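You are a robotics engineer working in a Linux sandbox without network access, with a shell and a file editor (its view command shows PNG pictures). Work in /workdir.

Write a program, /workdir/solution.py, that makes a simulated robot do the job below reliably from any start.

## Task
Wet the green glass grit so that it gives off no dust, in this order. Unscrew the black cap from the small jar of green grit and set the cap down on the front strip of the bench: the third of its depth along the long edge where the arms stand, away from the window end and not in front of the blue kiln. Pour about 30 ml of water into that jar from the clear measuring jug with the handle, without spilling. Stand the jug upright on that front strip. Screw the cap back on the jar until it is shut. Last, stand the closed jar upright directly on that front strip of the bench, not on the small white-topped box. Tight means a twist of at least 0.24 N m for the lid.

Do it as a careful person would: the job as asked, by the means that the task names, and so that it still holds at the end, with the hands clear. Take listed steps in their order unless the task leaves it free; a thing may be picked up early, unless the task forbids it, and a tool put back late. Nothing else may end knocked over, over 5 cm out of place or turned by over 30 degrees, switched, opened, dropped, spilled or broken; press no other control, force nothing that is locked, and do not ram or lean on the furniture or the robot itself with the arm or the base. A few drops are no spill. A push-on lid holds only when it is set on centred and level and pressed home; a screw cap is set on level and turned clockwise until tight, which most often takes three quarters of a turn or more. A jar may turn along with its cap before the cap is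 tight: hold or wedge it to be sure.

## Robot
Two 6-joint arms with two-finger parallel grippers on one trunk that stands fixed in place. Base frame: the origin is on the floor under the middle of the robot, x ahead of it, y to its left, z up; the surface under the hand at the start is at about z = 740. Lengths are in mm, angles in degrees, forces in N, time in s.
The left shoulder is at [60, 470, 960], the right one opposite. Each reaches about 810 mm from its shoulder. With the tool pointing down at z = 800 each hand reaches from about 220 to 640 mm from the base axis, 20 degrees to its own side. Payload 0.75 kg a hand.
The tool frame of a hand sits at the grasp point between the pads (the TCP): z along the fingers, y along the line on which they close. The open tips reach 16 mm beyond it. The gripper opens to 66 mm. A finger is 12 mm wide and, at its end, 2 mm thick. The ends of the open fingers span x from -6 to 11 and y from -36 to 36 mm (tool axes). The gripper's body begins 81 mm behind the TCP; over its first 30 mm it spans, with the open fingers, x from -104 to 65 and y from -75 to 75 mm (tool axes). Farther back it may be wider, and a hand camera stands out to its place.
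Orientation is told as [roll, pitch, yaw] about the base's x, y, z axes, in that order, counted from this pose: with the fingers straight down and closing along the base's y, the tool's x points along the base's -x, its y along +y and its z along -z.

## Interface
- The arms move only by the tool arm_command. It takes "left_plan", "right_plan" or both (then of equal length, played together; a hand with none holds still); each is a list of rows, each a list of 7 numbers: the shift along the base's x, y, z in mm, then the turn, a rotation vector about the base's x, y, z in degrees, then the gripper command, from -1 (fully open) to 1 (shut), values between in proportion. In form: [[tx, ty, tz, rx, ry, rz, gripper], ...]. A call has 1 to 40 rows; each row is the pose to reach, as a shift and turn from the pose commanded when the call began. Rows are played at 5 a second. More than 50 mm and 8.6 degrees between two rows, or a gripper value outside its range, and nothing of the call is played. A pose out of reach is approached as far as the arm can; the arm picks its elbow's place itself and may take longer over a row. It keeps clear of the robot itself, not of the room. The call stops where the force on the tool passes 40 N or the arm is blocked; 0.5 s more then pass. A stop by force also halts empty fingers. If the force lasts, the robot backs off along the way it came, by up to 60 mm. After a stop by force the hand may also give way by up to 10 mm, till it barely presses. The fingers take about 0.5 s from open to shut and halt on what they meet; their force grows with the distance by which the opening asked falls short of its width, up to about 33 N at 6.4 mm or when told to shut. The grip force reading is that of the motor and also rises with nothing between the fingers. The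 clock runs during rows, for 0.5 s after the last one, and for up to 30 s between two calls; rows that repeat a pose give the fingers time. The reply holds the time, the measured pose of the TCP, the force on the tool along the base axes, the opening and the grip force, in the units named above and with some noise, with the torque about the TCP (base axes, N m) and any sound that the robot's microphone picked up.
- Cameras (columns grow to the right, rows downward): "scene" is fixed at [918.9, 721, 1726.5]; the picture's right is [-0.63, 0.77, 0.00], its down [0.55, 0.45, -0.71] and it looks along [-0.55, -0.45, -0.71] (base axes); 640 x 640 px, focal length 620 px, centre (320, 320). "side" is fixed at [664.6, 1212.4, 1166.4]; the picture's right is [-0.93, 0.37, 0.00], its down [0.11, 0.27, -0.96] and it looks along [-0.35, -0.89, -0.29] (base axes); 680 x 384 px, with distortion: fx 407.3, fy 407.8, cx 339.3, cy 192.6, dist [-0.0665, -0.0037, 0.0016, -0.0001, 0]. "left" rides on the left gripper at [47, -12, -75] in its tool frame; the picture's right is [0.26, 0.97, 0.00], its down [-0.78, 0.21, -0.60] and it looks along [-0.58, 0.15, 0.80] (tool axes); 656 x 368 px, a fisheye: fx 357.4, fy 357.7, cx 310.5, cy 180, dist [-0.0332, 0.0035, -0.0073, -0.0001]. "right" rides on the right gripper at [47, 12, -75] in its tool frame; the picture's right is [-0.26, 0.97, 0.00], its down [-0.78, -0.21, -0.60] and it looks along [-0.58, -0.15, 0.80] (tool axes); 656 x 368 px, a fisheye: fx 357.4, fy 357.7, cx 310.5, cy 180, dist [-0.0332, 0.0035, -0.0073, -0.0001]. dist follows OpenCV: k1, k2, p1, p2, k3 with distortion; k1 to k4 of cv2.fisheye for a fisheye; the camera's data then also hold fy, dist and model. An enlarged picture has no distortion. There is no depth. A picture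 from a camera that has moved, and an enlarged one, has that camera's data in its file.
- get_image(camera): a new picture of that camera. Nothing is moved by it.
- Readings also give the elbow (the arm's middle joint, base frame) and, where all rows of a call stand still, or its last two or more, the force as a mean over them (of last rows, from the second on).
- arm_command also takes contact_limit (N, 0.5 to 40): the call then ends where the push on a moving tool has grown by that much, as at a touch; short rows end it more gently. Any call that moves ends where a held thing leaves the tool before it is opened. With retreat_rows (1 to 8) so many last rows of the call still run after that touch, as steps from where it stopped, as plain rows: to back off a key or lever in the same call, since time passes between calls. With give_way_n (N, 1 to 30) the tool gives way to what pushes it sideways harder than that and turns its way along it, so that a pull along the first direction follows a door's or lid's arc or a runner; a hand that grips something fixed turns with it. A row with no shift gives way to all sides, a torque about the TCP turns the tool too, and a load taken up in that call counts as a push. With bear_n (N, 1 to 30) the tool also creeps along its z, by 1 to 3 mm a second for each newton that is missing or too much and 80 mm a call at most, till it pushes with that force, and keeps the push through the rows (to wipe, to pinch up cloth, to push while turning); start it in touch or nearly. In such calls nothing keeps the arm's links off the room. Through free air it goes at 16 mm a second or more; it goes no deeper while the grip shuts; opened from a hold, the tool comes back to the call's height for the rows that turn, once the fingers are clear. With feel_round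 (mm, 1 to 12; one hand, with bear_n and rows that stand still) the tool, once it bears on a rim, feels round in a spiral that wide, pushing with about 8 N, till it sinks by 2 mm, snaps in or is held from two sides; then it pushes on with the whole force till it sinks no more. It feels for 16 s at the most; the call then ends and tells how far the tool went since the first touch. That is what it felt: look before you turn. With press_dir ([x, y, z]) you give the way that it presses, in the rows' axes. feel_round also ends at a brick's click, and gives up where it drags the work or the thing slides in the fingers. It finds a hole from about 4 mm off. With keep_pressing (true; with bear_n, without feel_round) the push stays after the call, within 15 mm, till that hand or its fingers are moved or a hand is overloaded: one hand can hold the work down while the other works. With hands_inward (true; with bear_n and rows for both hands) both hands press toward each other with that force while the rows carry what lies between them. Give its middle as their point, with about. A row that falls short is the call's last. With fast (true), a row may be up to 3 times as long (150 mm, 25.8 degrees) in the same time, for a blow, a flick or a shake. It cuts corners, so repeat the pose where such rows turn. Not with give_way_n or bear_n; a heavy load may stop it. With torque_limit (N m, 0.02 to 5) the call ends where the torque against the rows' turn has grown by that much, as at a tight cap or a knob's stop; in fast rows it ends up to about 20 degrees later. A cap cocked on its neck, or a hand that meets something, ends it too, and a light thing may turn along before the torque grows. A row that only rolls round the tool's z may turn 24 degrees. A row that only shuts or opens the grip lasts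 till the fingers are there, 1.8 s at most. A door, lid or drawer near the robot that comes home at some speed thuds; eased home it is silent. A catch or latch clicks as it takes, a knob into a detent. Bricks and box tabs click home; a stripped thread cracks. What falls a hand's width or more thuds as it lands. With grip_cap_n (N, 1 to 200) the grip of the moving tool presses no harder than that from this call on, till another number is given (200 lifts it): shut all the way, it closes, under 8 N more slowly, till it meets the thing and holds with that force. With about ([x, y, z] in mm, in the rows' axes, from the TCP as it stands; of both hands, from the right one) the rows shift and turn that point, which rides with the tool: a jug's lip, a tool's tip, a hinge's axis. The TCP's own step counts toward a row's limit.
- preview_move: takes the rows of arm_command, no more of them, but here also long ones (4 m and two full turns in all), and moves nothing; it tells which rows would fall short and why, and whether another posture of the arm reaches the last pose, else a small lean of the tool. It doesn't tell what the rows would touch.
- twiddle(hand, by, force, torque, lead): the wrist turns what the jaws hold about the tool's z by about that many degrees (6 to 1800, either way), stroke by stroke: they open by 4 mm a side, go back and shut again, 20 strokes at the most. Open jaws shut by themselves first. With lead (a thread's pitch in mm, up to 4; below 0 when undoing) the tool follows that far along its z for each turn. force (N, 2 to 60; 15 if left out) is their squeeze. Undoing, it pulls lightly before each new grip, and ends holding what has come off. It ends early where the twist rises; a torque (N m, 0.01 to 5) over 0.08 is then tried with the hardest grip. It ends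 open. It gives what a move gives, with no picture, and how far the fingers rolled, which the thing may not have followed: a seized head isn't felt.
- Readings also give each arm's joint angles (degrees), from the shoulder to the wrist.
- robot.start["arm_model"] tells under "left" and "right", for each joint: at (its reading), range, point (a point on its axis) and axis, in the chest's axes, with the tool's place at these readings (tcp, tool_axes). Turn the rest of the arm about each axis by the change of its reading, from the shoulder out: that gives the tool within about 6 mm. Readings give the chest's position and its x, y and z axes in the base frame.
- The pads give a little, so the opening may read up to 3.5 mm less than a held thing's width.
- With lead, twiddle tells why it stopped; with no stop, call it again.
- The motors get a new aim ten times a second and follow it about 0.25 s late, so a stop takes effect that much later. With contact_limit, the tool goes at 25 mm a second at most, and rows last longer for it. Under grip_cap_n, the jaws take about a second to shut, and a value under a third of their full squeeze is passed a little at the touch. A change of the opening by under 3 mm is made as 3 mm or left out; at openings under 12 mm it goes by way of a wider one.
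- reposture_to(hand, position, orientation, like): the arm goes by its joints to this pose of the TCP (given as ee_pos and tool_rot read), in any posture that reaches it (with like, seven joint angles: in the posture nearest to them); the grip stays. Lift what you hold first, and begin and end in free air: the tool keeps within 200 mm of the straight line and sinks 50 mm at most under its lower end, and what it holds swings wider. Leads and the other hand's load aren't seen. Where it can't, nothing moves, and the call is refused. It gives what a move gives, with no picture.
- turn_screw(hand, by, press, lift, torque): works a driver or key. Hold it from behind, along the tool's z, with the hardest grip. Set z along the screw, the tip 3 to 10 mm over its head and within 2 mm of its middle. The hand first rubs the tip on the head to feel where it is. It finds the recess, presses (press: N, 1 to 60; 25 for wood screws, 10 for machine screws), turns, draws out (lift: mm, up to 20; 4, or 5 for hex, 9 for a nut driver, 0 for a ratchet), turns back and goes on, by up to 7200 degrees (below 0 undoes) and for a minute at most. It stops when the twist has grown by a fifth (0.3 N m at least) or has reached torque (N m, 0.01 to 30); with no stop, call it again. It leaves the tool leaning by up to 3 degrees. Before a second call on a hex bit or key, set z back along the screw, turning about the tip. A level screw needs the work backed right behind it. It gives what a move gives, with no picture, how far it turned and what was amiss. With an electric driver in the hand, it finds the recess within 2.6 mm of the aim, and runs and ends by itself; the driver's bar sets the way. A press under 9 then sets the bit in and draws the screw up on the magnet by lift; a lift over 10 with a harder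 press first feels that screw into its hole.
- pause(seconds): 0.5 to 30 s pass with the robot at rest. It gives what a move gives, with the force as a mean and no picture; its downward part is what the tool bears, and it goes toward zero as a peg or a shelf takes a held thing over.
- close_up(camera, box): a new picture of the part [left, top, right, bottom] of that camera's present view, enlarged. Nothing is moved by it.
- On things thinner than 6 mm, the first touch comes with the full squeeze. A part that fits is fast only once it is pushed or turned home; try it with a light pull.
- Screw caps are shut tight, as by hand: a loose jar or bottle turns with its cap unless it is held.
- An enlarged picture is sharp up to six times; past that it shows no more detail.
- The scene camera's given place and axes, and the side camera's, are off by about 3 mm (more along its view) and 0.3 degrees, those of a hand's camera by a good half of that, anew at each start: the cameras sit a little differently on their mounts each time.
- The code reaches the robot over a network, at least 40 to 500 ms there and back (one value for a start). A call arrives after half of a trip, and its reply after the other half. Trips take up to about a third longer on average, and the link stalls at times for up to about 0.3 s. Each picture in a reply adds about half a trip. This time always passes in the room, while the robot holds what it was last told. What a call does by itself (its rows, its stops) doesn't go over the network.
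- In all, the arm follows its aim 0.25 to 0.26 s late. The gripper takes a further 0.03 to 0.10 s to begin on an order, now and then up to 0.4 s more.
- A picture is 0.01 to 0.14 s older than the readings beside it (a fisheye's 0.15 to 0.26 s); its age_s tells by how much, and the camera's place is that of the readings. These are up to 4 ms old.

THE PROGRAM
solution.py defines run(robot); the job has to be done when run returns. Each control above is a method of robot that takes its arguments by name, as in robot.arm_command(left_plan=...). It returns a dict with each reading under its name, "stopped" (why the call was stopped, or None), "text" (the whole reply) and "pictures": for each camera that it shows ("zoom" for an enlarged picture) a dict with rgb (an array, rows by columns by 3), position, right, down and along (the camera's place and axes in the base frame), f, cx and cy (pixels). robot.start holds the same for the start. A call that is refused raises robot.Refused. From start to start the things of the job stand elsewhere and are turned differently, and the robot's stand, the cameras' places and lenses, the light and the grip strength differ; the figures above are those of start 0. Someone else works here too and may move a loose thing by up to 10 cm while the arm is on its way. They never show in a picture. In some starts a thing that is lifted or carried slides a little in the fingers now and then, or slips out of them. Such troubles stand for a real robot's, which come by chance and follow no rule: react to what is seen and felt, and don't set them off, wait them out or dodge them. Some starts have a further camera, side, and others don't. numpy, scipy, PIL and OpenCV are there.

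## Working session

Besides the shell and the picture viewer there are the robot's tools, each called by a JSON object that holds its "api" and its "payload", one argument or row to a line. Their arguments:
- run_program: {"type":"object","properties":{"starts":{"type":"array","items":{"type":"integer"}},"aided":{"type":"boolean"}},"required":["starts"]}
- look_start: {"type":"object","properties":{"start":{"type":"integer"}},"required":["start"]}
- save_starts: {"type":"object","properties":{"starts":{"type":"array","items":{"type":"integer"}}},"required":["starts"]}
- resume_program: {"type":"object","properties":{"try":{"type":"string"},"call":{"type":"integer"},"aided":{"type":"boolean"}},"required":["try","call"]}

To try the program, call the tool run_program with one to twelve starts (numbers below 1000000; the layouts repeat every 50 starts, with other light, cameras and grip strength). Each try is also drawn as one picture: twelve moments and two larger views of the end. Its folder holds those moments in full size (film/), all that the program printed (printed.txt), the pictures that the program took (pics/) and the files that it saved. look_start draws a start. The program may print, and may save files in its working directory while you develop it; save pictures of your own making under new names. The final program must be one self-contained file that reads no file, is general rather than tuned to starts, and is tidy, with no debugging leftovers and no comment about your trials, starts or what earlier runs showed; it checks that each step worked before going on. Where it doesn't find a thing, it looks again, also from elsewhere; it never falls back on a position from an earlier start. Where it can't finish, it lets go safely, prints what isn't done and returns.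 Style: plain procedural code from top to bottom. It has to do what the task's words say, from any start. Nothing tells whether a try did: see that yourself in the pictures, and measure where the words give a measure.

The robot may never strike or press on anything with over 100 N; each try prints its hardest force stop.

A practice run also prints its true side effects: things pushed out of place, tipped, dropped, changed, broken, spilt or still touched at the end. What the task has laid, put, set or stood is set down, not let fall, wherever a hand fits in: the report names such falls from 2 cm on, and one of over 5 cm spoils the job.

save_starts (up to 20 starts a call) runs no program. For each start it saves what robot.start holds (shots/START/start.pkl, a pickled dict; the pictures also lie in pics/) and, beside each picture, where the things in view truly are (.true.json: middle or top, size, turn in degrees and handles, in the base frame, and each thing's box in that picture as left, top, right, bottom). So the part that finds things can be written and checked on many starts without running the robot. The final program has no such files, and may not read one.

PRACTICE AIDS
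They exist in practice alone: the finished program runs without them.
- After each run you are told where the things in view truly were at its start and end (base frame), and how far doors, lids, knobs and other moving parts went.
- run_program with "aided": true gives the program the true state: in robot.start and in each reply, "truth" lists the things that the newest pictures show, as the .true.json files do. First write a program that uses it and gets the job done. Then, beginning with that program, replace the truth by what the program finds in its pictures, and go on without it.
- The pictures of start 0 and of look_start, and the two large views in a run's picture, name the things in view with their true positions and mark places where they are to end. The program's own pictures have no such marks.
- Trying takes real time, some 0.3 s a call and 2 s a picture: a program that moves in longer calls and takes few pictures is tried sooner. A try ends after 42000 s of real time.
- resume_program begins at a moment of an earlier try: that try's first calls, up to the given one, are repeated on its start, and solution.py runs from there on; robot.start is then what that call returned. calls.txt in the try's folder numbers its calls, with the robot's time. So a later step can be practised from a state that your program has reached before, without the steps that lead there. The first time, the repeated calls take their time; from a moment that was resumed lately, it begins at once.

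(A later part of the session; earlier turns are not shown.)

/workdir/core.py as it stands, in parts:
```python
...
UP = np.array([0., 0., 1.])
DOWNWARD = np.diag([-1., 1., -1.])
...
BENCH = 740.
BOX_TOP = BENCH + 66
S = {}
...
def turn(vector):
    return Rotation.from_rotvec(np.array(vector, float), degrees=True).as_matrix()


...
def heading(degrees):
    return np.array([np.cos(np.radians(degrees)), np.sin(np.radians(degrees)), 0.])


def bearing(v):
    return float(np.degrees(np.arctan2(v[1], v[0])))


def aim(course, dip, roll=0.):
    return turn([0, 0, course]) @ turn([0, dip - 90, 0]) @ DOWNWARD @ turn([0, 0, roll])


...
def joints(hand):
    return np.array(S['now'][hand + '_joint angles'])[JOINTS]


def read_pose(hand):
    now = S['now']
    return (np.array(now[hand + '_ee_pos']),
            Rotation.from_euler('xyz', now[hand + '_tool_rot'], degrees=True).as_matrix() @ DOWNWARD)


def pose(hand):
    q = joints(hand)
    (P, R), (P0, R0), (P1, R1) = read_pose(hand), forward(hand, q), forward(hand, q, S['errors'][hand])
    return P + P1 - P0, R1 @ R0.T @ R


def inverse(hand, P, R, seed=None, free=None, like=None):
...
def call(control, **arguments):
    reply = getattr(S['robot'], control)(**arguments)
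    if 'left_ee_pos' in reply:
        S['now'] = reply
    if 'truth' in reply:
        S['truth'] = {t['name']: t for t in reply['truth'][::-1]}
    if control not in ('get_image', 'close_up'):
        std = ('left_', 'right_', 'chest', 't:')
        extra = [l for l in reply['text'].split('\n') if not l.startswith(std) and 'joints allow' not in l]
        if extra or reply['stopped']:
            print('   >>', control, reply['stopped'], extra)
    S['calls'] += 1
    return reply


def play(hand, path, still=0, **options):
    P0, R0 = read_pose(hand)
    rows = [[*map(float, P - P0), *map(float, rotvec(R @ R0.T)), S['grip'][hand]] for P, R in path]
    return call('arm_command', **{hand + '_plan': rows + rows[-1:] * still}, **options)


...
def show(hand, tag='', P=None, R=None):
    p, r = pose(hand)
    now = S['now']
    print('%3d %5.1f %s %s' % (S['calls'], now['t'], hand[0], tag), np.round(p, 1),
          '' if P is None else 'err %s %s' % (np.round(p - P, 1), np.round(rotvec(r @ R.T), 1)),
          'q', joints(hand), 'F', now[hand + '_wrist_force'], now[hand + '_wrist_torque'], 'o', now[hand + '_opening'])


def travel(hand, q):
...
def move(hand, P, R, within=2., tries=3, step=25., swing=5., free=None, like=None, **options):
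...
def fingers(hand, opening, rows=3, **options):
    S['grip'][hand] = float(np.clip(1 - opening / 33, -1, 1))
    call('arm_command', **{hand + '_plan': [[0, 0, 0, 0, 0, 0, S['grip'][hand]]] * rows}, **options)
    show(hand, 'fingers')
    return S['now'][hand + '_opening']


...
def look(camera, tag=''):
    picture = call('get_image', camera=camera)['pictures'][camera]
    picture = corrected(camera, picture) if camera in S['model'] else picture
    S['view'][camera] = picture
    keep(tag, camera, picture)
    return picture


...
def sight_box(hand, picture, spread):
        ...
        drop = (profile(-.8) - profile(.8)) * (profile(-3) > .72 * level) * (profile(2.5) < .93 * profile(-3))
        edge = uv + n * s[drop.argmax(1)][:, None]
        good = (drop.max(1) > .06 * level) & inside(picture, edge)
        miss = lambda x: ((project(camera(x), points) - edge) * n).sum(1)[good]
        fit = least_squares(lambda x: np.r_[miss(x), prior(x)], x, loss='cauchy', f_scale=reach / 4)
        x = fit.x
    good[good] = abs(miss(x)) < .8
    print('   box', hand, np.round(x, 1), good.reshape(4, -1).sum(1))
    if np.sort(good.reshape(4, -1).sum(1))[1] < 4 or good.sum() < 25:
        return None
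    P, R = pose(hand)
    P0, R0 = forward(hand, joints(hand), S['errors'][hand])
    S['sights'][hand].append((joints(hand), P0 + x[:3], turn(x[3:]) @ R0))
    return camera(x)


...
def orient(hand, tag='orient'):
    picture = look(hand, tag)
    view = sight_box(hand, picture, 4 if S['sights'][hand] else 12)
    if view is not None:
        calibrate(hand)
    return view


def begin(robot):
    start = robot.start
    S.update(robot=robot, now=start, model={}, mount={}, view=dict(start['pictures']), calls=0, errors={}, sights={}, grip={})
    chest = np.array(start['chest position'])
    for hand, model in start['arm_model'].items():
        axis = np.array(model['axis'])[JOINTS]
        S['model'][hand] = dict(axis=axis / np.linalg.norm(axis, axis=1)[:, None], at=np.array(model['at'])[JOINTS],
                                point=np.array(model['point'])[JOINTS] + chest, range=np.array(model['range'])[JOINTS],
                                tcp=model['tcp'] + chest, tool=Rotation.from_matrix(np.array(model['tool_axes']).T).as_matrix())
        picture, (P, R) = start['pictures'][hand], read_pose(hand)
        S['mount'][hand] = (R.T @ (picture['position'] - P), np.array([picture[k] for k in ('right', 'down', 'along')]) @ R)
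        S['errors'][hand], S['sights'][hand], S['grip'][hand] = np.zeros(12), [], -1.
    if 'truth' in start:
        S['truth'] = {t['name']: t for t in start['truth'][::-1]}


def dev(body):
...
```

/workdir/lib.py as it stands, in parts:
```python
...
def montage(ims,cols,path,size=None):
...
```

```bash
cd /workdir; cat runs/007_start0/out.txt | cut -c1-260
```

```text
  1   2.6 r move [ 332.9 -152.1 1030.9] err [-1.3  0.8 -5.1] [-0.5  1.5 -0.2] q [49.  12.7 79.   0.8 89.8 -0.1] F [8.4, 9.7, 4.4] [-0.33, 0.25, -0.03] o 66.1
   box right [-4.6  3.2  3.8  1.2  0.2 -5.8] [18 21 20 22]
  3   4.5 r move [ 282.5 -214.2 1038.5] err [ 0.6 -0.8  2.5] [0.2 0.4 0.1] q [ 48.2 -15.4 113.4  -0.1  63.   -7.1] F [7.8, 9.2, 4.6] [-0.25, 0.23, -0.02] o 66.1
   box right [ 1.2 -0.  -1.3 -0.2 -0.   0.2] [14 18 21 18]
[  58.9   14.8  108.2  -25.   -12.1 -157.6] 0.014842456856768023
  5  13.0 l travel [355.1 -19.4 997.8]  q [  59.6   14.4  102.3  -23.6    4.6 -130.4] F [0.7, -7.4, 3.4] [0.34, 0.14, 0.13] o 66.1
  6  14.8 l travel [ 338.3  -27.3 1000. ]  q [  58.6   14.4  108.1  -30.2  -12.2 -152.7] F [0.4, -3.7, 5.9] [0.37, 0.06, 0.12] o 66.1
   box left [-12.1  -5.3   4.9  -1.4   1.6  -1. ] [13 24 21 24]
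  8  16.8 l move [336.9 -27.4 896.2] err [-2.3 -0.2 -0.5] [-0.1 -0.1 -9.3] q [  55.5   28.3  111.2  -23.9  -28.9 -166.2] F [-0.2, -2.4, 5.2] [0.28, 0.16, 0.16] o 66.1
  9  17.6 l move [338.1 -26.6 894.4] err [-1.1  0.6 -2.3] [ 0.  -0.2 -9.4] q [  55.3   28.5  111.3  -24.4  -29.  -166.1] F [-3.5, 2.0, 5.0] [0.2, 0.1, 0.13] o 66.1
 10  18.4 l move [338.7 -24.8 892.8] err [-0.5  2.4 -3.9] [ 0.4  0.5 -9.6] q [  54.9   28.5  111.2  -26.1  -28.7 -164.3] F [-8.2, 10.3, 1.8] [-0.36, -0.05, -0.05] o 66.1
   box left [ 6.7  2.5  2.2 -0.4 -1.4  1.6] [10 24 19 10]
 12  19.9 l move [366.9 -59.2 861.4] err [2.3 2.  1.5] [ 0.1 -0.3  0.4] q [  55.5   38.4  100.1  -25.   -27.  -164. ] F [-7.9, 13.7, 4.9] [-0.35, -0.1, -0.09] o 66.1
 13  20.7 l move [364.8 -60.9 859. ] err [ 0.2  0.3 -0.8] [0.1 0.4 0.5] q [  55.8   38.6   99.8  -24.9  -26.5 -163.3] F [-7.6, 13.3, 4.4] [-0.3, -0.05, -0.05] o 66.1
   box left [ 1.8  0.3  0.7 -0.2 -0.3 -0. ] [ 9 17 10  7]
 15  22.4 l move [379.8 -98.9 842. ] err [-0.2  1.1 -1. ] [-0.2 -0.2  0.4] q [  57.    46.2   88.3  -25.5  -22.8 -162. ] F [-8.1, 15.1, 5.5] [-0.34, -0.08, -0.11] o 66.1
   box left [-0.4 -1.9 -5.  -0.4  1.   0.2] [1 4 0 1]
 17  24.7 l fingers [ 379.8 -100.4  842.1]  q [  57.1   46.3   87.8  -25.6  -22.3 -161.7] F [-8.0, 13.6, 5.5] [-0.32, -0.13, -0.18] o 49.3
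 19  26.9 r move [ 378.5 -104.1  960. ] err [-1.5 -4.1  4. ] [ 0.7 -0.6  0.4] q [48.9 26.6 72.  -1.  81.2 -6.3] F [-11.5, -13.5, -4.7] [0.33, -0.16, -0.05] o 66.1
 20  27.8 r move [381.5 -99.7 957.4] err [1.5 0.3 1.4] [ 0.1 -0.2  0.1] q [48.9 28.5 69.5 -1.1 82.8 -5.9] F [-11.9, -14.6, -4.0] [0.34, -0.26, 0.03] o 66.1
 21  28.6 r move [381.2 -99.3 956.8] err [1.2 0.7 0.8] [ 0.1 -0.2  0.1] q [49.  28.5 69.4 -1.1 82.7 -5.8] F [3.3, 2.7, 5.4] [-0.32, 0.29, 0.03] o 66.1
   box right [-2.4 -0.4 -0.8 -0.1 -0.7  0.1] [12  1  3  5]
 23  29.8 r move [379.3 -98.8 913.6] err [-0.7  1.2  2.6] [-0.2  0.1 -0.1] q [49.2 30.4 74.8 -1.1 75.8 -5.5] F [1.6, 1.2, 4.5] [-0.28, 0.25, 0.03] o 66.1
 24  30.7 r move [378.4 -99.  907.9] err [-1.6  1.  -3.1] [ 0.   0.1 -0.1] q [49.2 30.4 75.9 -1.  74.5 -5.5] F [2.6, 4.6, 4.9] [-0.37, 0.17, -0.02] o 66.1
 25  31.5 r move [378.3 -99.8 907.2] err [-1.7  0.2 -3.8] [-0.2  0.2  0. ] q [49.1 30.5 76.  -0.9 74.6 -5.6] F [-10.1, -10.3, -3.8] [0.25, -0.36, 0.0] o 66.1
   box right [-7.9 -7.8 -3.9  2.8 -4.   1.5] [10  1  4  8]
 27  33.0 r move [382.3 -98.5 893.2] err [2.3 1.5 7.2] [ 0.3 -0.2 -0. ] q [48.8 31.6 76.8 -0.9 72.1 -5.9] F [1.2, 1.5, 5.5] [-0.36, 0.24, -0.02] o 66.1
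 28  33.8 r move [ 381.1 -100.3  886.1] err [ 1.1 -0.3  0.1] [ 0.2 -0.1 -0. ] q [48.8 31.7 78.1 -0.9 70.8 -5.9] F [2.7, 1.2, 5.0] [-0.26, 0.33, -0.04] o 66.1
   box right [ 0.4 -1.5 -0.4  0.3  0.2  0.1] [10  0  6  8]
 32  36.5 r fingers [ 380.8 -100.7  885.3]  q [48.9 31.7 78.2 -0.9 70.7 -5.9] F [1.5, 2.9, 6.2] [-0.25, 0.22, -0.01] o 42.7
 35  38.9 r turn [ 382.1 -100.2  883.6]  q [ 48.8  31.4  79.1  -0.6  69.2 -65.6] F [3.9, 4.9, 4.9] [-0.13, 0.11, -0.03] o 42.7
 35  38.9 l  [ 379.8 -101.2  839.7]  q [  57.1   46.7   87.5  -25.6  -22.2 -162.1] F [-0.9, 3.1, 2.9] [0.19, -0.12, 0.04] o 49.3
{'name': 'lid', 'centre': [382.0, -100.0, 876.0], 'size': [44.0, 44.0, 13.0], 'yaw': -30.0, 'tilt': 0, 'foot_top_z': [869.0, 882.0]} {'name': 'green frit jar', 'centre': [382.0, -100.0, 842.0], 'size': [52.0, 52.0, 73.0], 'yaw': -88.0, 'tilt': 0, 'foot_top_z':
 36  41.0 r turn [383.6 -99.3 884.5]  q [  48.5   31.3   79.1    0.1   69.3 -125.9] F [-1.7, -1.3, 4.5] [0.16, 0.0, -0.12] o 42.7
 36  41.0 l  [ 379.8 -101.3  840. ]  q [  57.2   46.7   87.5  -25.3  -22.2 -162.5] F [0.1, 1.8, 1.8] [-0.13, -0.26, -0.11] o 49.3
{'name': 'lid', 'centre': [382.0, -101.0, 877.0], 'size': [44.0, 44.0, 13.0], 'yaw': 30.0, 'tilt': 1, 'foot_top_z': [870.0, 884.0]} {'name': 'green frit jar', 'centre': [382.0, -100.0, 842.0], 'size': [52.0, 52.0, 73.0], 'yaw': -88.0, 'tilt': 1, 'foot_top_z': 
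{'name': 'lid', 'centre': [382.0, -101.0, 877.0], 'size': [44.0, 44.0, 13.0], 'yaw': 30.0, 'tilt': 1, 'foot_top_z': [870.0, 884.0]} {'name': 'green frit jar', 'centre': [382.0, -100.0, 842.0], 'size': [52.0, 52.0, 73.0], 'yaw': -88.0, 'tilt': 1, 'foot_top_z': 
```

```bash
cd /workdir; cat > sheet.py <<'EOF'
import sys,pickle,cv2
from lib import montage
def sheet(run,sel=None,cols=3,size=520,out='view/a.png'):
    L=pickle.load(open(f'runs/{run}/log.pkl','rb')); ims=[]
    for i,e in enumerate(L):
        if sel is not None and not sel(i,e): continue
        im=e['picture']['rgb'][...,::-1].copy(); cv2.putText(im,f"{i} c{e['call']} {e['camera']} {e['tag']}",(4,20),0,.7,(0,255,255),2); ims.append(im)
    montage(ims,cols,out,size)
if __name__=='__main__':
    run=sys.argv[1]; sel=eval('lambda i,e:'+(sys.argv[2] if len(sys.argv)>2 else 'True'))
    sheet(run,sel,*[int(a) for a in sys.argv[3:5]])
EOF
python3 sheet.py 007_start0 'i in (0,2,3,4,5,6,8,9,10,11,12,13)' 3 500
```

```text
(no output)
```

View /workdir/view/a.png

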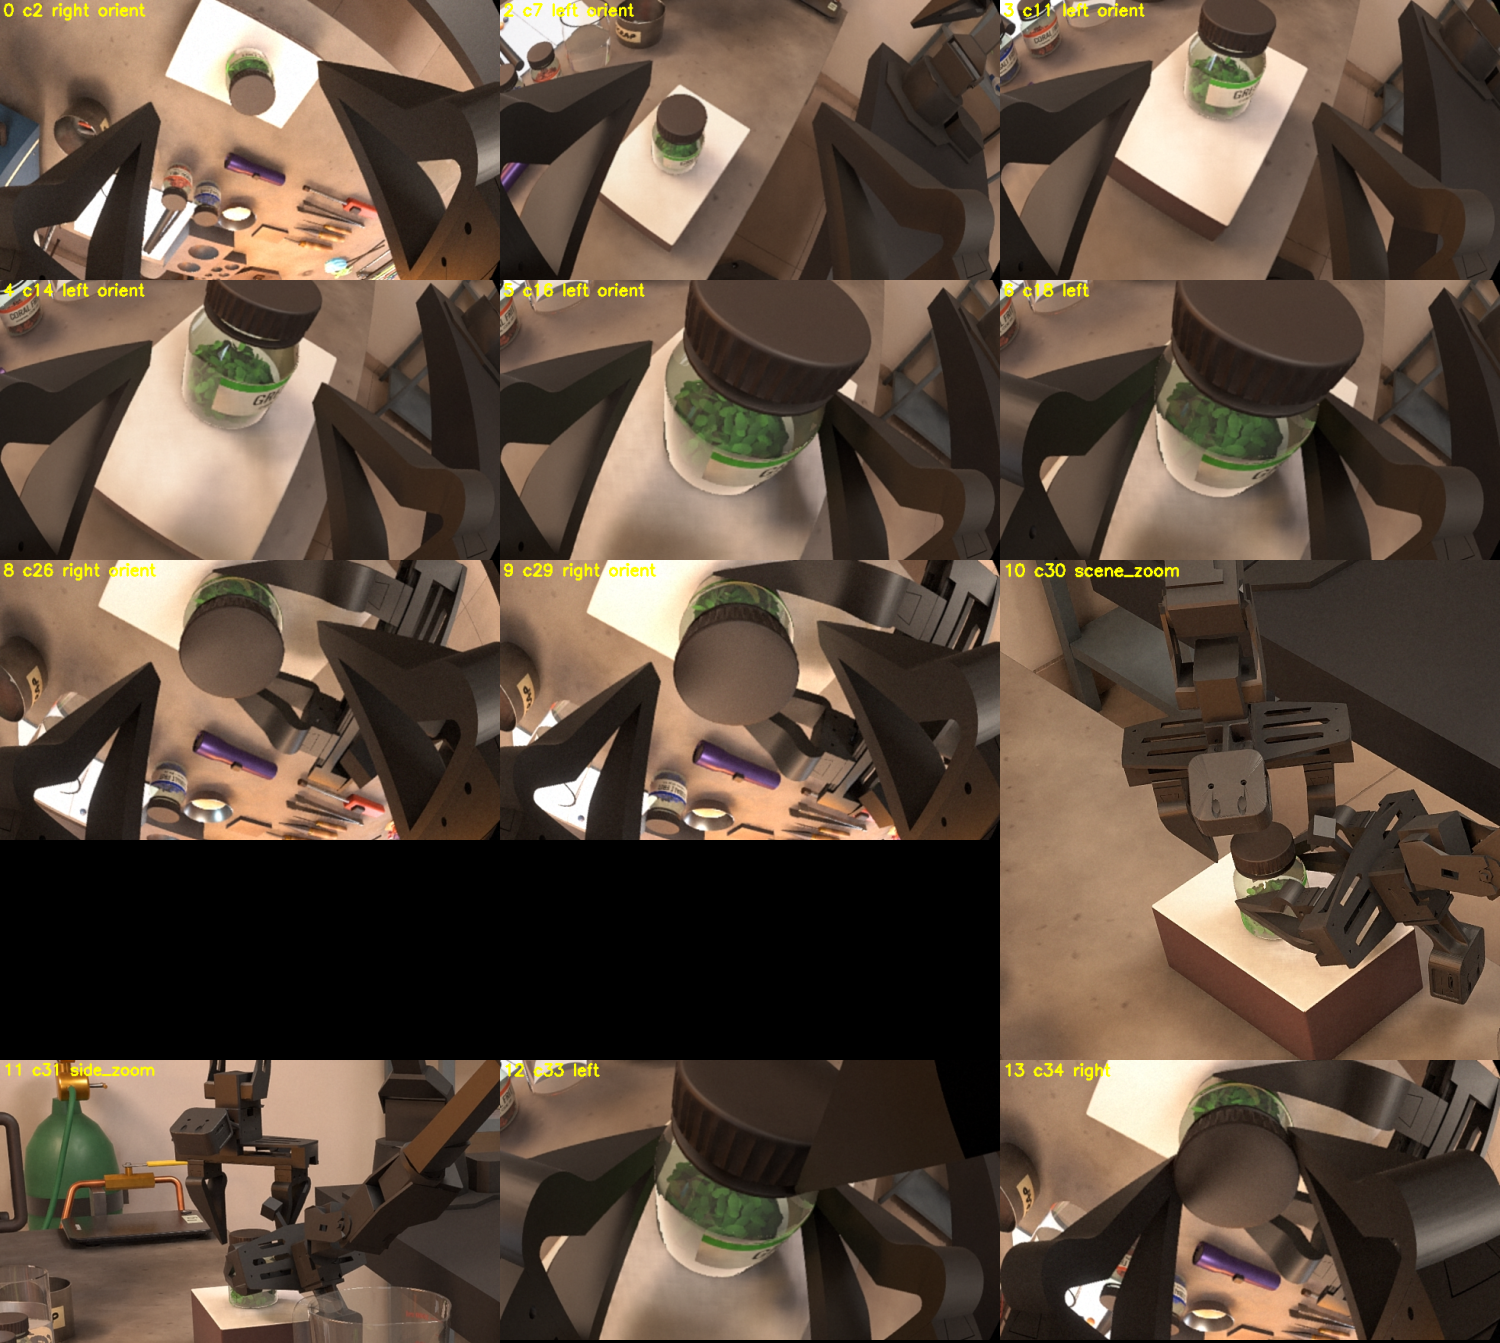

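```bash
cd /workdir; cat >> core.py <<'EOF'


def checkpoint(name, **extra):
    import pickle
    print('CHECKPOINT', name, S['calls'])
    pickle.dump(dict({k: v for k, v in S.items() if k != 'robot'}, **extra), open('cp_%s.pkl' % name, 'wb'))


def restore(robot, run, name):
    import pickle
    S.update(pickle.load(open('/workdir/runs/%s/cp_%s.pkl' % (run, name), 'rb')), robot=robot)
    if 'left_ee_pos' in robot.start: S['now'] = robot.start


def tr(*names):
    for n in names:
        t = S['truth'].get(n)
        print('      true', n, t and (t['centre'], t['yaw'], t['tilt'], t['foot_top_z'], t.get('handles', '')), end='')
    print()
EOF
sed -i 's/if np.sort(good.reshape(4, -1).sum(1))\[1\] < 4 or good.sum() < 25:/if good.reshape(4, -1).sum(1).min() < 7 or good.sum() < 50:/' core.py
cat > solution.py <<'EOF'
import sys; sys.path.insert(0,'/workdir')
from core import *
def run(robot):
    begin(robot); dev(body)
def body():
    jar=np.array([*S['truth']['green frit jar']['centre'][:2],BOX_TOP]); S['box']=np.r_[jar[:2],0]
    J=S['truth']['measuring jug']
    sh={'left':np.array([60,470,0]),'right':np.array([60,-470,0])}
    cr=bearing(jar-sh['right']); cl=bearing(jar-sh['left'])
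    move('right',jar+[0,0,250]-120*heading(cr),aim(cr,90),tries=1); orient('right')
    R=aim(cl,22,180); G=jar+[0,0,37]
    q,m=inverse('left',G-90*R[:,2]+[0,0,120],R,seed=np.array([60,30,80,-25,-15,-155.]),free=UP,like=-25); print(q,m)
    travel('left',q); orient('left')
    move('left',G-90*R[:,2]+[0,0,20],R,free=UP,like=-25); orient('left')
    R=aim(bearing(pose('left')[1][:,2]),22,180)
    move('left',G-45*R[:,2],R,free=UP,like=-25)
    move('left',G,R,step=12,free=UP,like=-25)
    fingers('left',0,rows=6)
    C=jar+[0,0,80]; Rr=aim(cr,90)
    move('right',C+[0,0,70],Rr)
    move('right',C+[0,0,25],Rr)
    move('right',C,Rr,step=10)
    fingers('right',0,rows=6); look('left'); tr('lid','green frit jar')
    r=call('twiddle',hand='right',by=-720,force=30,torque=1.0,lead=-3); print(r['text']); show('right'); look('left'); look('right'); tr('lid','green frit jar')
    S['grip']['right']=1.
    P,Rr=pose('right')
    move('right',P+[0,0,25],Rr,tries=1); look('left');  tr('lid','green frit jar')
    move('right',P+[0,0,50],Rr,tries=1); look('left'); look('right'); tr('lid','green frit jar')
    D=jar+[0,-165,0]; D[2]=P[2]+30
    move('right',D,Rr,tries=1)
    D[2]=BENCH+35; move('right',D,Rr,tries=2)
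    D[2]=BENCH+5; move('right',D,Rr,tries=1,contact_limit=4,step=5); look('right'); tr('lid')
    fingers('right',66); look('right'); tr('lid')
    D[2]=1000;  move('right',D,Rr,tries=1)
    fingers('left',66)
    move('left',G-90*R[:,2]+[0,0,20],R,free=UP,like=-25,tries=1); look('left'); tr('green frit jar')
    move('left',G-90*R[:,2]+[0,0,160],R,free=UP,like=-25,tries=1)
    checkpoint('open',jar=jar,J=J)
EOF
```

```text
(no output)
```

{"api": "run_program", "payload": {
  "starts": [34],
  "aided": true
}}

```text
start 34: the program ran to its end; ended at 83 s after 42 calls; force stops 0; side effects: none; picture: runs/008_start34/film.png
truly, at the start (base frame, mm): green frit jar middle [380.0, -150.0, 842.0], turned -90.0 degrees; lid middle [380.0, -150.0, 876.0], turned -90.0 degrees; bench front strip top [400.0, 150.0, 740.0], turned -90.0 degrees; measuring jug middle [433.0, 250.0, 812.0], turned 62.0 degrees; dark lens box middle [380.0, -150.0, 773.0], turned -90.0 degrees; ultraviolet lamp slider middle [555.0, -29.0, 769.0], slid to -0.0 (shut 0.0, open 8.0); lid middle [635.0, -145.0, 810.0], turned -90.0 degrees; ultraviolet hand lamp middle [555.0, -27.0, 754.0], turned -90.0 degrees; lid middle [650.0, -80.0, 810.0], turned -90.0 degrees; quench jar middle [625.0, -230.0, 790.0], turned -90.0 degrees; coral frit jar middle [635.0, -145.0, 776.0], turned -90.0 degrees
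truly, at the end (base frame, mm): green frit jar middle [371.0, -152.0, 842.0], turned -92.0 degrees; lid middle [371.0, -152.0, 877.0], turned 36.0 degrees; bench front strip top [400.0, 150.0, 740.0], turned -90.0 degrees; measuring jug middle [433.0, 250.0, 812.0], turned 62.0 degrees; dark lens box middle [380.0, -150.0, 773.0], turned -90.0 degrees; cobalt rod end middle [576.0, -335.0, 747.0], turned -100.0 degrees; ultraviolet lamp slider middle [555.0, -29.0, 769.0], slid to -0.0 (shut 0.0, open 8.0); scrap glass tin middle [600.0, -335.0, 770.0], turned -90.0 degrees; sea green rod end middle [592.0, -335.0, 747.0], turned -92.0 degrees; quench jar middle [625.0, -230.0, 790.0], turned -90.0 degrees; ultraviolet hand lamp middle [555.0, -27.0, 754.0], turned -90.0 degrees; coral rod end middle [608.0, -335.0, 747.0], turned -84.0 degrees; lid middle [635.0, -145.0, 810.0], turned -90.0 degrees; white rod end middle [624.0, -335.0, 747.0], turned -76.0 degrees; lid middle [650.0, -80.0, 810.0], turned -90.0 degrees; coral frit jar middle [635.0, -145.0, 776.0], turned -90.0 degrees
truly, parts that move: ultraviolet lamp slider slides from 0 (shut) to 8 (open) mm: -0 at the start, -0 to -0 on the way, -0 at the end; lighter button slides from 0 (shut) to 6 (open) mm: -0 at the start, -0 to -0 on the way, -0 at the end; kiln door turns from 0 (shut) to 92 (open) degrees: 0 at the start, 0 to 0 on the way, 0 at the end
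```

```bash
cd /workdir; tail -n +14 runs/008_start34/out.txt | grep -v '^left_\|^right_\|^chest' | cut -c1-230; python3 sheet.py 008_start34 'i>=3' 3 500
```

```text
 13  22.6 r move [ 375.6 -154.1  961.4] err [-4.4 -4.1  5.4] [ 0.4 -0.5  0.3] q [44.6 17.6 85.7  1.2 75.7  0.2] F [-10.7, -11.0, -1.5] [-0.38, 0.21, -0.01] o 66.0
 14  23.5 r move [ 381.7 -147.9  955.3] err [ 1.7  2.1 -0.7] [ 0.5 -0.4 -0.1] q [44.7 19.6 83.9  1.2 75.6  0.5] F [-12.1, -12.8, -4.2] [0.23, -0.36, 0.02] o 66.0
 15  24.3 r move [ 380.4 -148.3  955.3] err [ 0.4  1.7 -0.7] [ 0.3 -0.  -0. ] q [44.6 19.6 83.8  1.4 76.   0.4] F [-6.1, -5.1, -1.2] [0.23, -0.36, -0.02] o 66.0
 16  25.3 r move [ 381.2 -149.7  916. ] err [1.2 0.3 5. ] [ 0.2 -0.1  0.1] q [44.5 21.7 88.3  1.3 69.3  0.2] F [2.3, 2.8, 5.9] [-0.22, 0.34, -0.07] o 66.0
 17  26.1 r move [ 380.3 -150.5  909.9] err [ 0.3 -0.5 -1.1] [ 0.2 -0.1  0. ] q [44.5 21.9 89.3  1.2 68.2  0.2] F [2.4, 1.9, 5.9] [-0.23, 0.35, -0.06] o 66.0
 18  27.2 r move [ 379.5 -151.7  887.1] err [-0.5 -1.7  1.1] [-0.1  0.1  0.1] q [44.5 23.6 91.2  1.2 64.9  0.2] F [1.6, 1.3, 5.4] [-0.23, 0.42, 0.01] o 66.0
 19  28.0 r move [ 379.3 -151.   884.2] err [-0.7 -1.  -1.8] [-0.4  0.1  0.1] q [44.7 24.  91.3  1.  64.7  0.4] F [-1.4, -2.0, 5.5] [-0.24, 0.4, -0.01] o 66.0
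 20  28.8 r move [ 379.7 -150.5  883.3] err [-0.3 -0.5 -2.7] [-0.4  0.   0.1] q [44.7 24.1 91.3  0.9 64.5  0.5] F [-2.6, -3.6, 2.4] [-0.21, 0.37, -0.02] o 66.0
 21  30.8 r fingers [ 379.7 -150.   883.3]  q [44.7 24.2 91.1  1.  64.6  0.5] F [-11.0, -11.6, -1.1] [0.29, -0.28, -0.02] o 42.2
      true lid ([380.0, -152.0, 876.0], -90.0, 0, [869.0, 883.0], '')      true green frit jar ([380.0, -152.0, 843.0], -90.0, 0, [806.0, 879.0], '')
   >> twiddle the arm has no room for the strokes ['fingers rolled: -103.0', 'strokes: 4', 'stopped: the arm has no room for the strokes']
t: 64.0
fingers rolled: -103.0
strokes: 4
stopped: the arm has no room for the strokes
 23  64.0 r  [ 387.7 -154.8  889.6]  q [  43.8   24.3   89.7    0.8   65.4 -175. ] F [5.3, 7.0, 4.6] [0.05, 0.69, -0.1] o 36.6
      true lid ([375.0, -165.0, 880.0], 37.0, 12, [867.0, 892.0], '')      true green frit jar ([373.0, -158.0, 846.0], -92.0, 12, [803.0, 888.0], '')
  miss 14.55096089071053
 26  65.2 r move [ 383.6 -156.   896.6] err [ -4.1  -1.2 -18.1] [-2.8 -0.1 -1.3] q [  44.9   24.2   88.3   -1.3   68.6 -171.8] F [-2.6, -2.2, -15.0] [0.79, -0.25, 0.02] o 36.6
      true lid ([370.0, -167.0, 887.0], 36.0, 10, [876.0, 899.0], '')      true green frit jar ([369.0, -161.0, 853.0], -92.0, 10, [811.0, 894.0], '')
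  miss 15.133954455723895
   >> arm_command stopped in row 2 (right hand): the held thing left the tool; the commanded pose is now the measured one ['stopped in row 2 (right hand): the held thing left the tool; the commanded pose is now the measured one']
 28  67.0 r move [ 386.2 -150.5  941.9] err [-1.5  4.3  2.3] [-1.7 -2.1 -2.9] q [  45.4   21.1   84.1   -1.9   73.9 -169.8] F [2.3, 2.8, 2.4] [-0.33, 0.18, -0.05] o 0.0
      true lid ([375.0, -165.0, 890.0], 36.0, 10, [878.0, 901.0], '')      true green frit jar ([374.0, -159.0, 855.0], -92.0, 10, [814.0, 897.0], '')
  miss 56.60128888429116
 31  69.2 r move [ 365.7 -294.9  911.3] err [-14.3  20.1  -8.3] [-6.8 -6.6 -8.1] q [  34.9    4.8  114.8  -10.1   59.4 -170.3] F [11.6, 9.3, -0.7] [-0.18, 0.29, -0.14] o 0.0
  miss 38.97672581720623
 32  71.0 r move [ 374.  -308.8  781.4] err [-6.   6.2  6.4] [-4.4 -8.2 -3.8] q [  31.6   20.3  124.3  -15.1   31.2 -169.9] F [3.5, 2.4, 7.0] [-0.21, 0.3, -0.12] o 0.0
  miss 38.97672581662002
 33  71.8 r move [ 368.  -312.4  767.5] err [-12.    2.6  -7.5] [-5.5 -6.4 -3.7] q [  31.6   22.6  124.3  -15.    31.1 -170. ] F [-9.0, -7.3, 3.4] [0.09, -0.18, 0.14] o 0.0
  miss 34.87242747298456
   >> arm_command stopped in row 4 (right hand): the force on the tool changed by as much as was asked; the commanded pose now lies on the row's line, as far along as the tool got ["stopped in row 4 (right hand): the force on the 
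 34  73.3 r move [ 367.6 -311.9  757.5] err [-12.4   3.1  12.5] [-5.6 -5.9 -3.5] q [  31.6   24.4  124.   -15.1   30.1 -169.8] F [-2.7, -1.2, 2.3] [0.16, -0.25, 0.1] o 0.0
      true lid ([375.0, -165.0, 890.0], 36.0, 10, [878.0, 901.0], '')
 36  75.0 r fingers [ 374.8 -319.9  762.9]  q [  30.    23.6  123.9  -15.9   30.3 -170.7] F [5.0, -11.7, 10.6] [-0.08, 0.37, 0.05] o 64.4
      true lid ([375.0, -165.0, 889.0], 36.0, 10, [877.0, 900.0], '')
  miss 64.51589464721239
 38  77.7 r move [ 358.1 -282.4  979.7] err [-21.9  32.6 -20.3] [ -7.1  -5.4 -10.3] q [  37.     0.7  105.6   -8.3   74.  -169. ] F [1.7, -0.5, -8.9] [0.14, -0.31, 0.1] o 66.0
 39  79.0 l fingers [ 375.1 -157.4  850.3]  q [  61.7   52.9   73.3  -26.   -17.1 -158.2] F [2.2, -3.2, 0.3] [0.43, 0.01, 0.07] o 66.0
 40  80.6 l move [351.8 -74.3 886.6] err [ -0.1  -2.9 -10.1] [0.7 0.5 1.1] q [  59.    35.6   99.2  -25.4  -24.8 -160.7] F [8.7, -15.3, -8.6] [0.09, 0.05, 0.09] o 66.0
      true green frit jar ([371.0, -152.0, 842.0], -92.0, 0, [806.0, 879.0], '')
 42  82.5 l move [ 354.9  -72.4 1031.3] err [ 3.  -1.  -5.4] [ 0.8 -0.   8.6] q [  61.7   20.1   93.2  -28.8   -1.7 -152. ] F [3.9, 1.8, -6.4] [-0.25, -0.03, -0.08] o 66.0
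CHECKPOINT open 42
```

View /workdir/view/a.png

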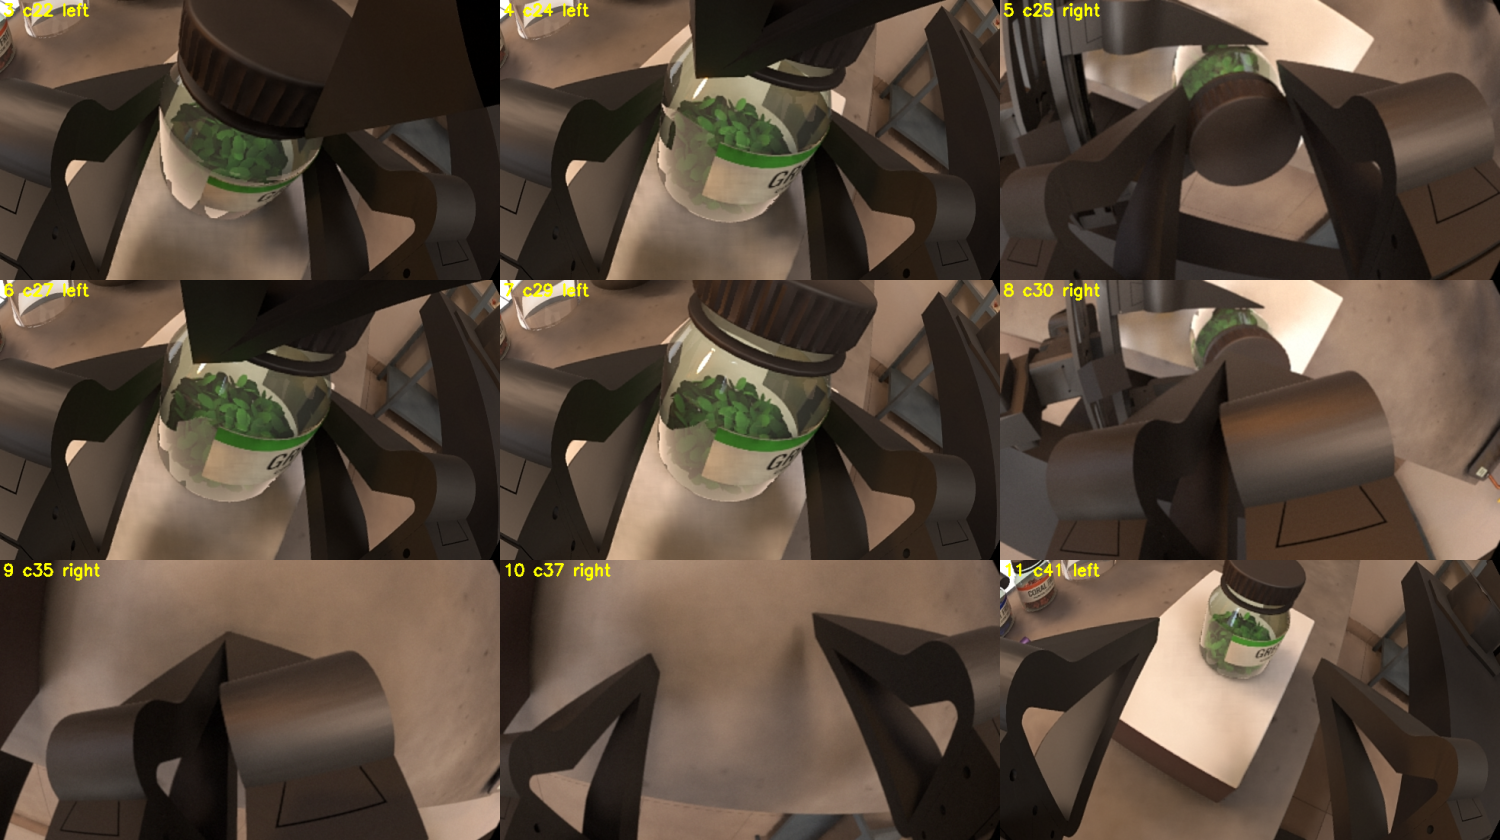

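```bash
cd /workdir; python3 - <<'EOF'
s=open('core.py').read()
s=s.replace('''    return call('arm_command', **{hand + '_plan': rows + rows[-1:] * still}, **options)
''','''    return send(hand, rows + rows[-1:] * still, **options)


def send(hand, rows, **options):
    reply = call('arm_command', **{hand + '_plan': rows}, **options)
    if not reply['stopped']:
        S['aimed'][hand] = turn(rows[-1][3:6]) @ S['aimed'][hand]
    elif 'measured one' in reply['stopped']:
        S['aimed'][hand] = read_pose(hand)[1]
    return reply


def roll(hand, angle, rise=0., step=12., **options):
    axis, n = S['aimed'][hand][:, 2], int(np.ceil(abs(angle) / step))
    before = joints(hand)[5]
    rows = [[0, 0, rise * k / n, *map(float, axis * angle * k / n), S['grip'][hand]] for k in range(1, n + 1)]
    reply = send(hand, rows, **options)
    show(hand, 'roll')
    return reply
''')
s=s.replace("errors={}, sights={}, grip={})","errors={}, sights={}, grip={}, aimed={h: DOWNWARD for h in ('left', 'right')})")
s=s.replace("""            print('   >>', control, reply['stopped'], extra)""","""            print('   >>', control, extra or reply['stopped'])""")
open('core.py','w').write(s)
s=open('solution.py').read()
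s=s.replace("""    move('right',C+[0,0,70],Rr)
""","""    move('right',C+[0,0,90],Rr,tries=1)
    roll('right',150,step=20); Rr=aim(cr,90,150)
    move('right',C+[0,0,60],Rr,tries=1)
""")
a=s.index("    r=call('twiddle'"); b=s.index("    move('right',P+[0,0,25]")
s=s[:a]+"""    checkpoint('grip',jar=jar,J=J)
    for k in range(5):
        roll('right',-60,rise=.5); tr('lid','green frit jar')
    look('left')
    P,Rr=pose('right')
    move('right',P+[0,0,12],Rr,tries=1); look('left');  tr('lid','green frit jar')
    return
"""+s[b:]
open('solution.py','w').write(s)
EOF
sed -i "s/    call('arm_command', \*\*{hand + '_plan': \[\[0, 0, 0, 0, 0, 0, S\['grip'\]\[hand\]\]\] \* rows}, \*\*options)/    send(hand, [[0, 0, 0, 0, 0, 0, S['grip'][hand]]] * rows, **options)/" core.py
```

```text
(no output)
```

{"api": "run_program", "payload": {
  "starts": [34],
  "aided": true
}}

```text
start 34: the program ran to its end; ended at 39 s after 26 calls; force stops 0; side effects: frit jar green is still touched; frit jar green/cap is still touched; picture: runs/009_start34/film.png
truly, at the start (base frame, mm): green frit jar middle [380.0, -150.0, 842.0], turned -90.0 degrees; lid middle [380.0, -150.0, 876.0], turned -90.0 degrees; bench front strip top [400.0, 150.0, 740.0], turned -90.0 degrees; measuring jug middle [433.0, 250.0, 812.0], turned 62.0 degrees; dark lens box middle [380.0, -150.0, 773.0], turned -90.0 degrees; ultraviolet lamp slider middle [555.0, -29.0, 769.0], slid to -0.0 (shut 0.0, open 8.0); lid middle [635.0, -145.0, 810.0], turned -90.0 degrees; ultraviolet hand lamp middle [555.0, -27.0, 754.0], turned -90.0 degrees; lid middle [650.0, -80.0, 810.0], turned -90.0 degrees; quench jar middle [625.0, -230.0, 790.0], turned -90.0 degrees; coral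 frit jar middle [635.0, -145.0, 776.0], turned -90.0 degrees
truly, at the end (base frame, mm): green frit jar middle [377.0, -153.0, 843.0], turned -91.0 degrees; lid middle [377.0, -153.0, 881.0], turned -147.0 degrees; bench front strip top [400.0, 150.0, 740.0], turned -90.0 degrees; measuring jug middle [433.0, 250.0, 812.0], turned 62.0 degrees; dark lens box middle [380.0, -150.0, 773.0], turned -90.0 degrees; ultraviolet lamp slider middle [555.0, -29.0, 769.0], slid to -0.0 (shut 0.0, open 8.0); ultraviolet hand lamp middle [555.0, -27.0, 754.0], turned -90.0 degrees; lid middle [635.0, -145.0, 810.0], turned -90.0 degrees; quench jar middle [625.0, -230.0, 790.0], turned -90.0 degrees; coral frit jar middle [635.0, -145.0, 776.0], turned -90.0 degrees; cobalt rod end middle [576.0, -335.0, 747.0], turned -100.0 degrees; lid middle [650.0, -80.0, 810.0], turned -90.0 degrees; cobalt frit jar middle [650.0, -80.0, 776.0], turned -90.0 degrees; sea green rod end middle [592.0, -335.0, 747.0], turned -92.0 degrees; scrap glass tin middle [600.0, -335.0, 770.0], turned -90.0 degrees; frit dish middle [685.0, 5.0, 753.0], turned -90.0 degrees
truly, parts that move: ultraviolet lamp slider slides from 0 (shut) to 8 (open) mm: -0 at the start, -0 to -0 on the way, -0 at the end; lighter button slides from 0 (shut) to 6 (open) mm: -0 at the start, -0 to -0 on the way, -0 at the end
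```

```bash
cd /workdir; tail -n +14 runs/009_start34/out.txt | cut -c1-200
```

```text
 13  24.2 r roll [ 377.5 -155.8  980.9]  q [ 44.9  17.2  82.4   0.5  79.2 150. ] F [-10.3, -11.0, -3.6] [0.24, -0.12, -0.01] o 66.0
 14  25.2 r move [ 381.3 -148.9  951.7] err [1.3 1.1 5.7] [ 0.3 -0.5 -0.2] q [ 44.9  20.   83.9   1.1  75.1 150.8] F [1.6, 1.6, 6.4] [-0.36, 0.21, 0.06] o 66.0
 15  26.2 r move [ 380.1 -150.1  909.8] err [ 0.1 -0.1 -1.2] [-0.1 -0.  -0.3] q [ 44.9  22.5  88.4   1.1  68.6 150.9] F [2.5, 1.4, 6.1] [-0.32, 0.27, 0.02] o 66.0
 16  27.4 r move [ 379.8 -150.   885.3] err [-0.2  0.  -0.7] [-0.1  0.  -0.2] q [ 44.9  24.3  90.5   1.1  64.8 150.9] F [2.7, 1.4, 6.0] [-0.29, 0.28, -0.02] o 66.0
 17  29.4 r fingers [ 380.9 -150.8  884.8]  q [ 44.7  24.2  90.7   1.1  64.4 150.6] F [1.8, 1.0, 7.8] [-0.43, 0.17, 0.01] o 42.6
      true lid ([379.0, -152.0, 876.0], -90.0, 0, [869.0, 883.0], '')      true green frit jar ([379.0, -152.0, 842.0], -90.0, 0, [806.0, 879.0], '')
CHECKPOINT grip 18
 19  31.1 r roll [ 381.7 -149.7  884.1]  q [44.7 24.1 91.1  1.5 63.9 90.8] F [3.4, 3.7, 7.1] [-0.33, 0.17, -0.03] o 42.6
      true lid ([379.0, -151.0, 876.0], -30.0, 0, [869.0, 882.0], '')      true green frit jar ([379.0, -151.0, 842.0], -90.0, 0, [805.0, 878.0], '')
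 20  32.6 r roll [ 381.8 -148.9  885.2]  q [44.3 23.8 91.3  2.  63.8 30.7] F [4.5, 2.1, 6.9] [0.03, 0.29, -0.11] o 42.6
      true lid ([380.0, -151.0, 877.0], 29.0, 1, [870.0, 884.0], '')      true green frit jar ([379.0, -151.0, 842.0], -90.0, 1, [805.0, 879.0], '')
 21  34.4 r roll [ 379.9 -149.1  885.7]  q [ 44.2  23.8  91.2   2.3  64.1 -29.7] F [-4.2, -5.4, 2.0] [0.45, -0.19, -0.11] o 42.6
      true lid ([379.0, -151.0, 878.0], 89.0, 0, [871.0, 884.0], '')      true green frit jar ([378.0, -151.0, 842.0], -91.0, 0, [805.0, 879.0], '')
 22  36.1 r roll [ 378.3 -150.4  886.7]  q [ 44.2  24.   90.7   2.2  65.1 -89.4] F [-2.3, -2.3, 4.6] [-0.14, 0.39, -0.12] o 42.6
      true lid ([377.0, -152.0, 878.0], 149.0, 0, [872.0, 885.0], '')      true green frit jar ([377.0, -152.0, 842.0], -91.0, 0, [806.0, 879.0], '')
 23  37.7 r roll [ 378.9 -151.3  887.1]  q [  44.6   24.1   90.4    1.4   65.3 -148.8] F [-0.3, -3.9, 5.7] [-0.11, 0.3, -0.09] o 42.2
      true lid ([379.0, -152.0, 879.0], -148.0, 2, [872.0, 887.0], '')      true green frit jar ([378.0, -152.0, 843.0], -91.0, 2, [805.0, 880.0], '')
 25  38.6 r move [ 377.8 -152.3  889.3] err [-1.1 -0.9 -9.9] [-0.6  0.4  0.5] q [  44.6   24.1   90.     1.3   66.5 -149.1] F [-6.1, -6.5, -3.7] [0.33, -0.29, -0.08] o 42.6
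      true lid ([377.0, -153.0, 881.0], -147.0, 2, [874.0, 889.0], '')      true green frit jar ([377.0, -153.0, 843.0], -91.0, 2, [805.0, 880.0], '')
```

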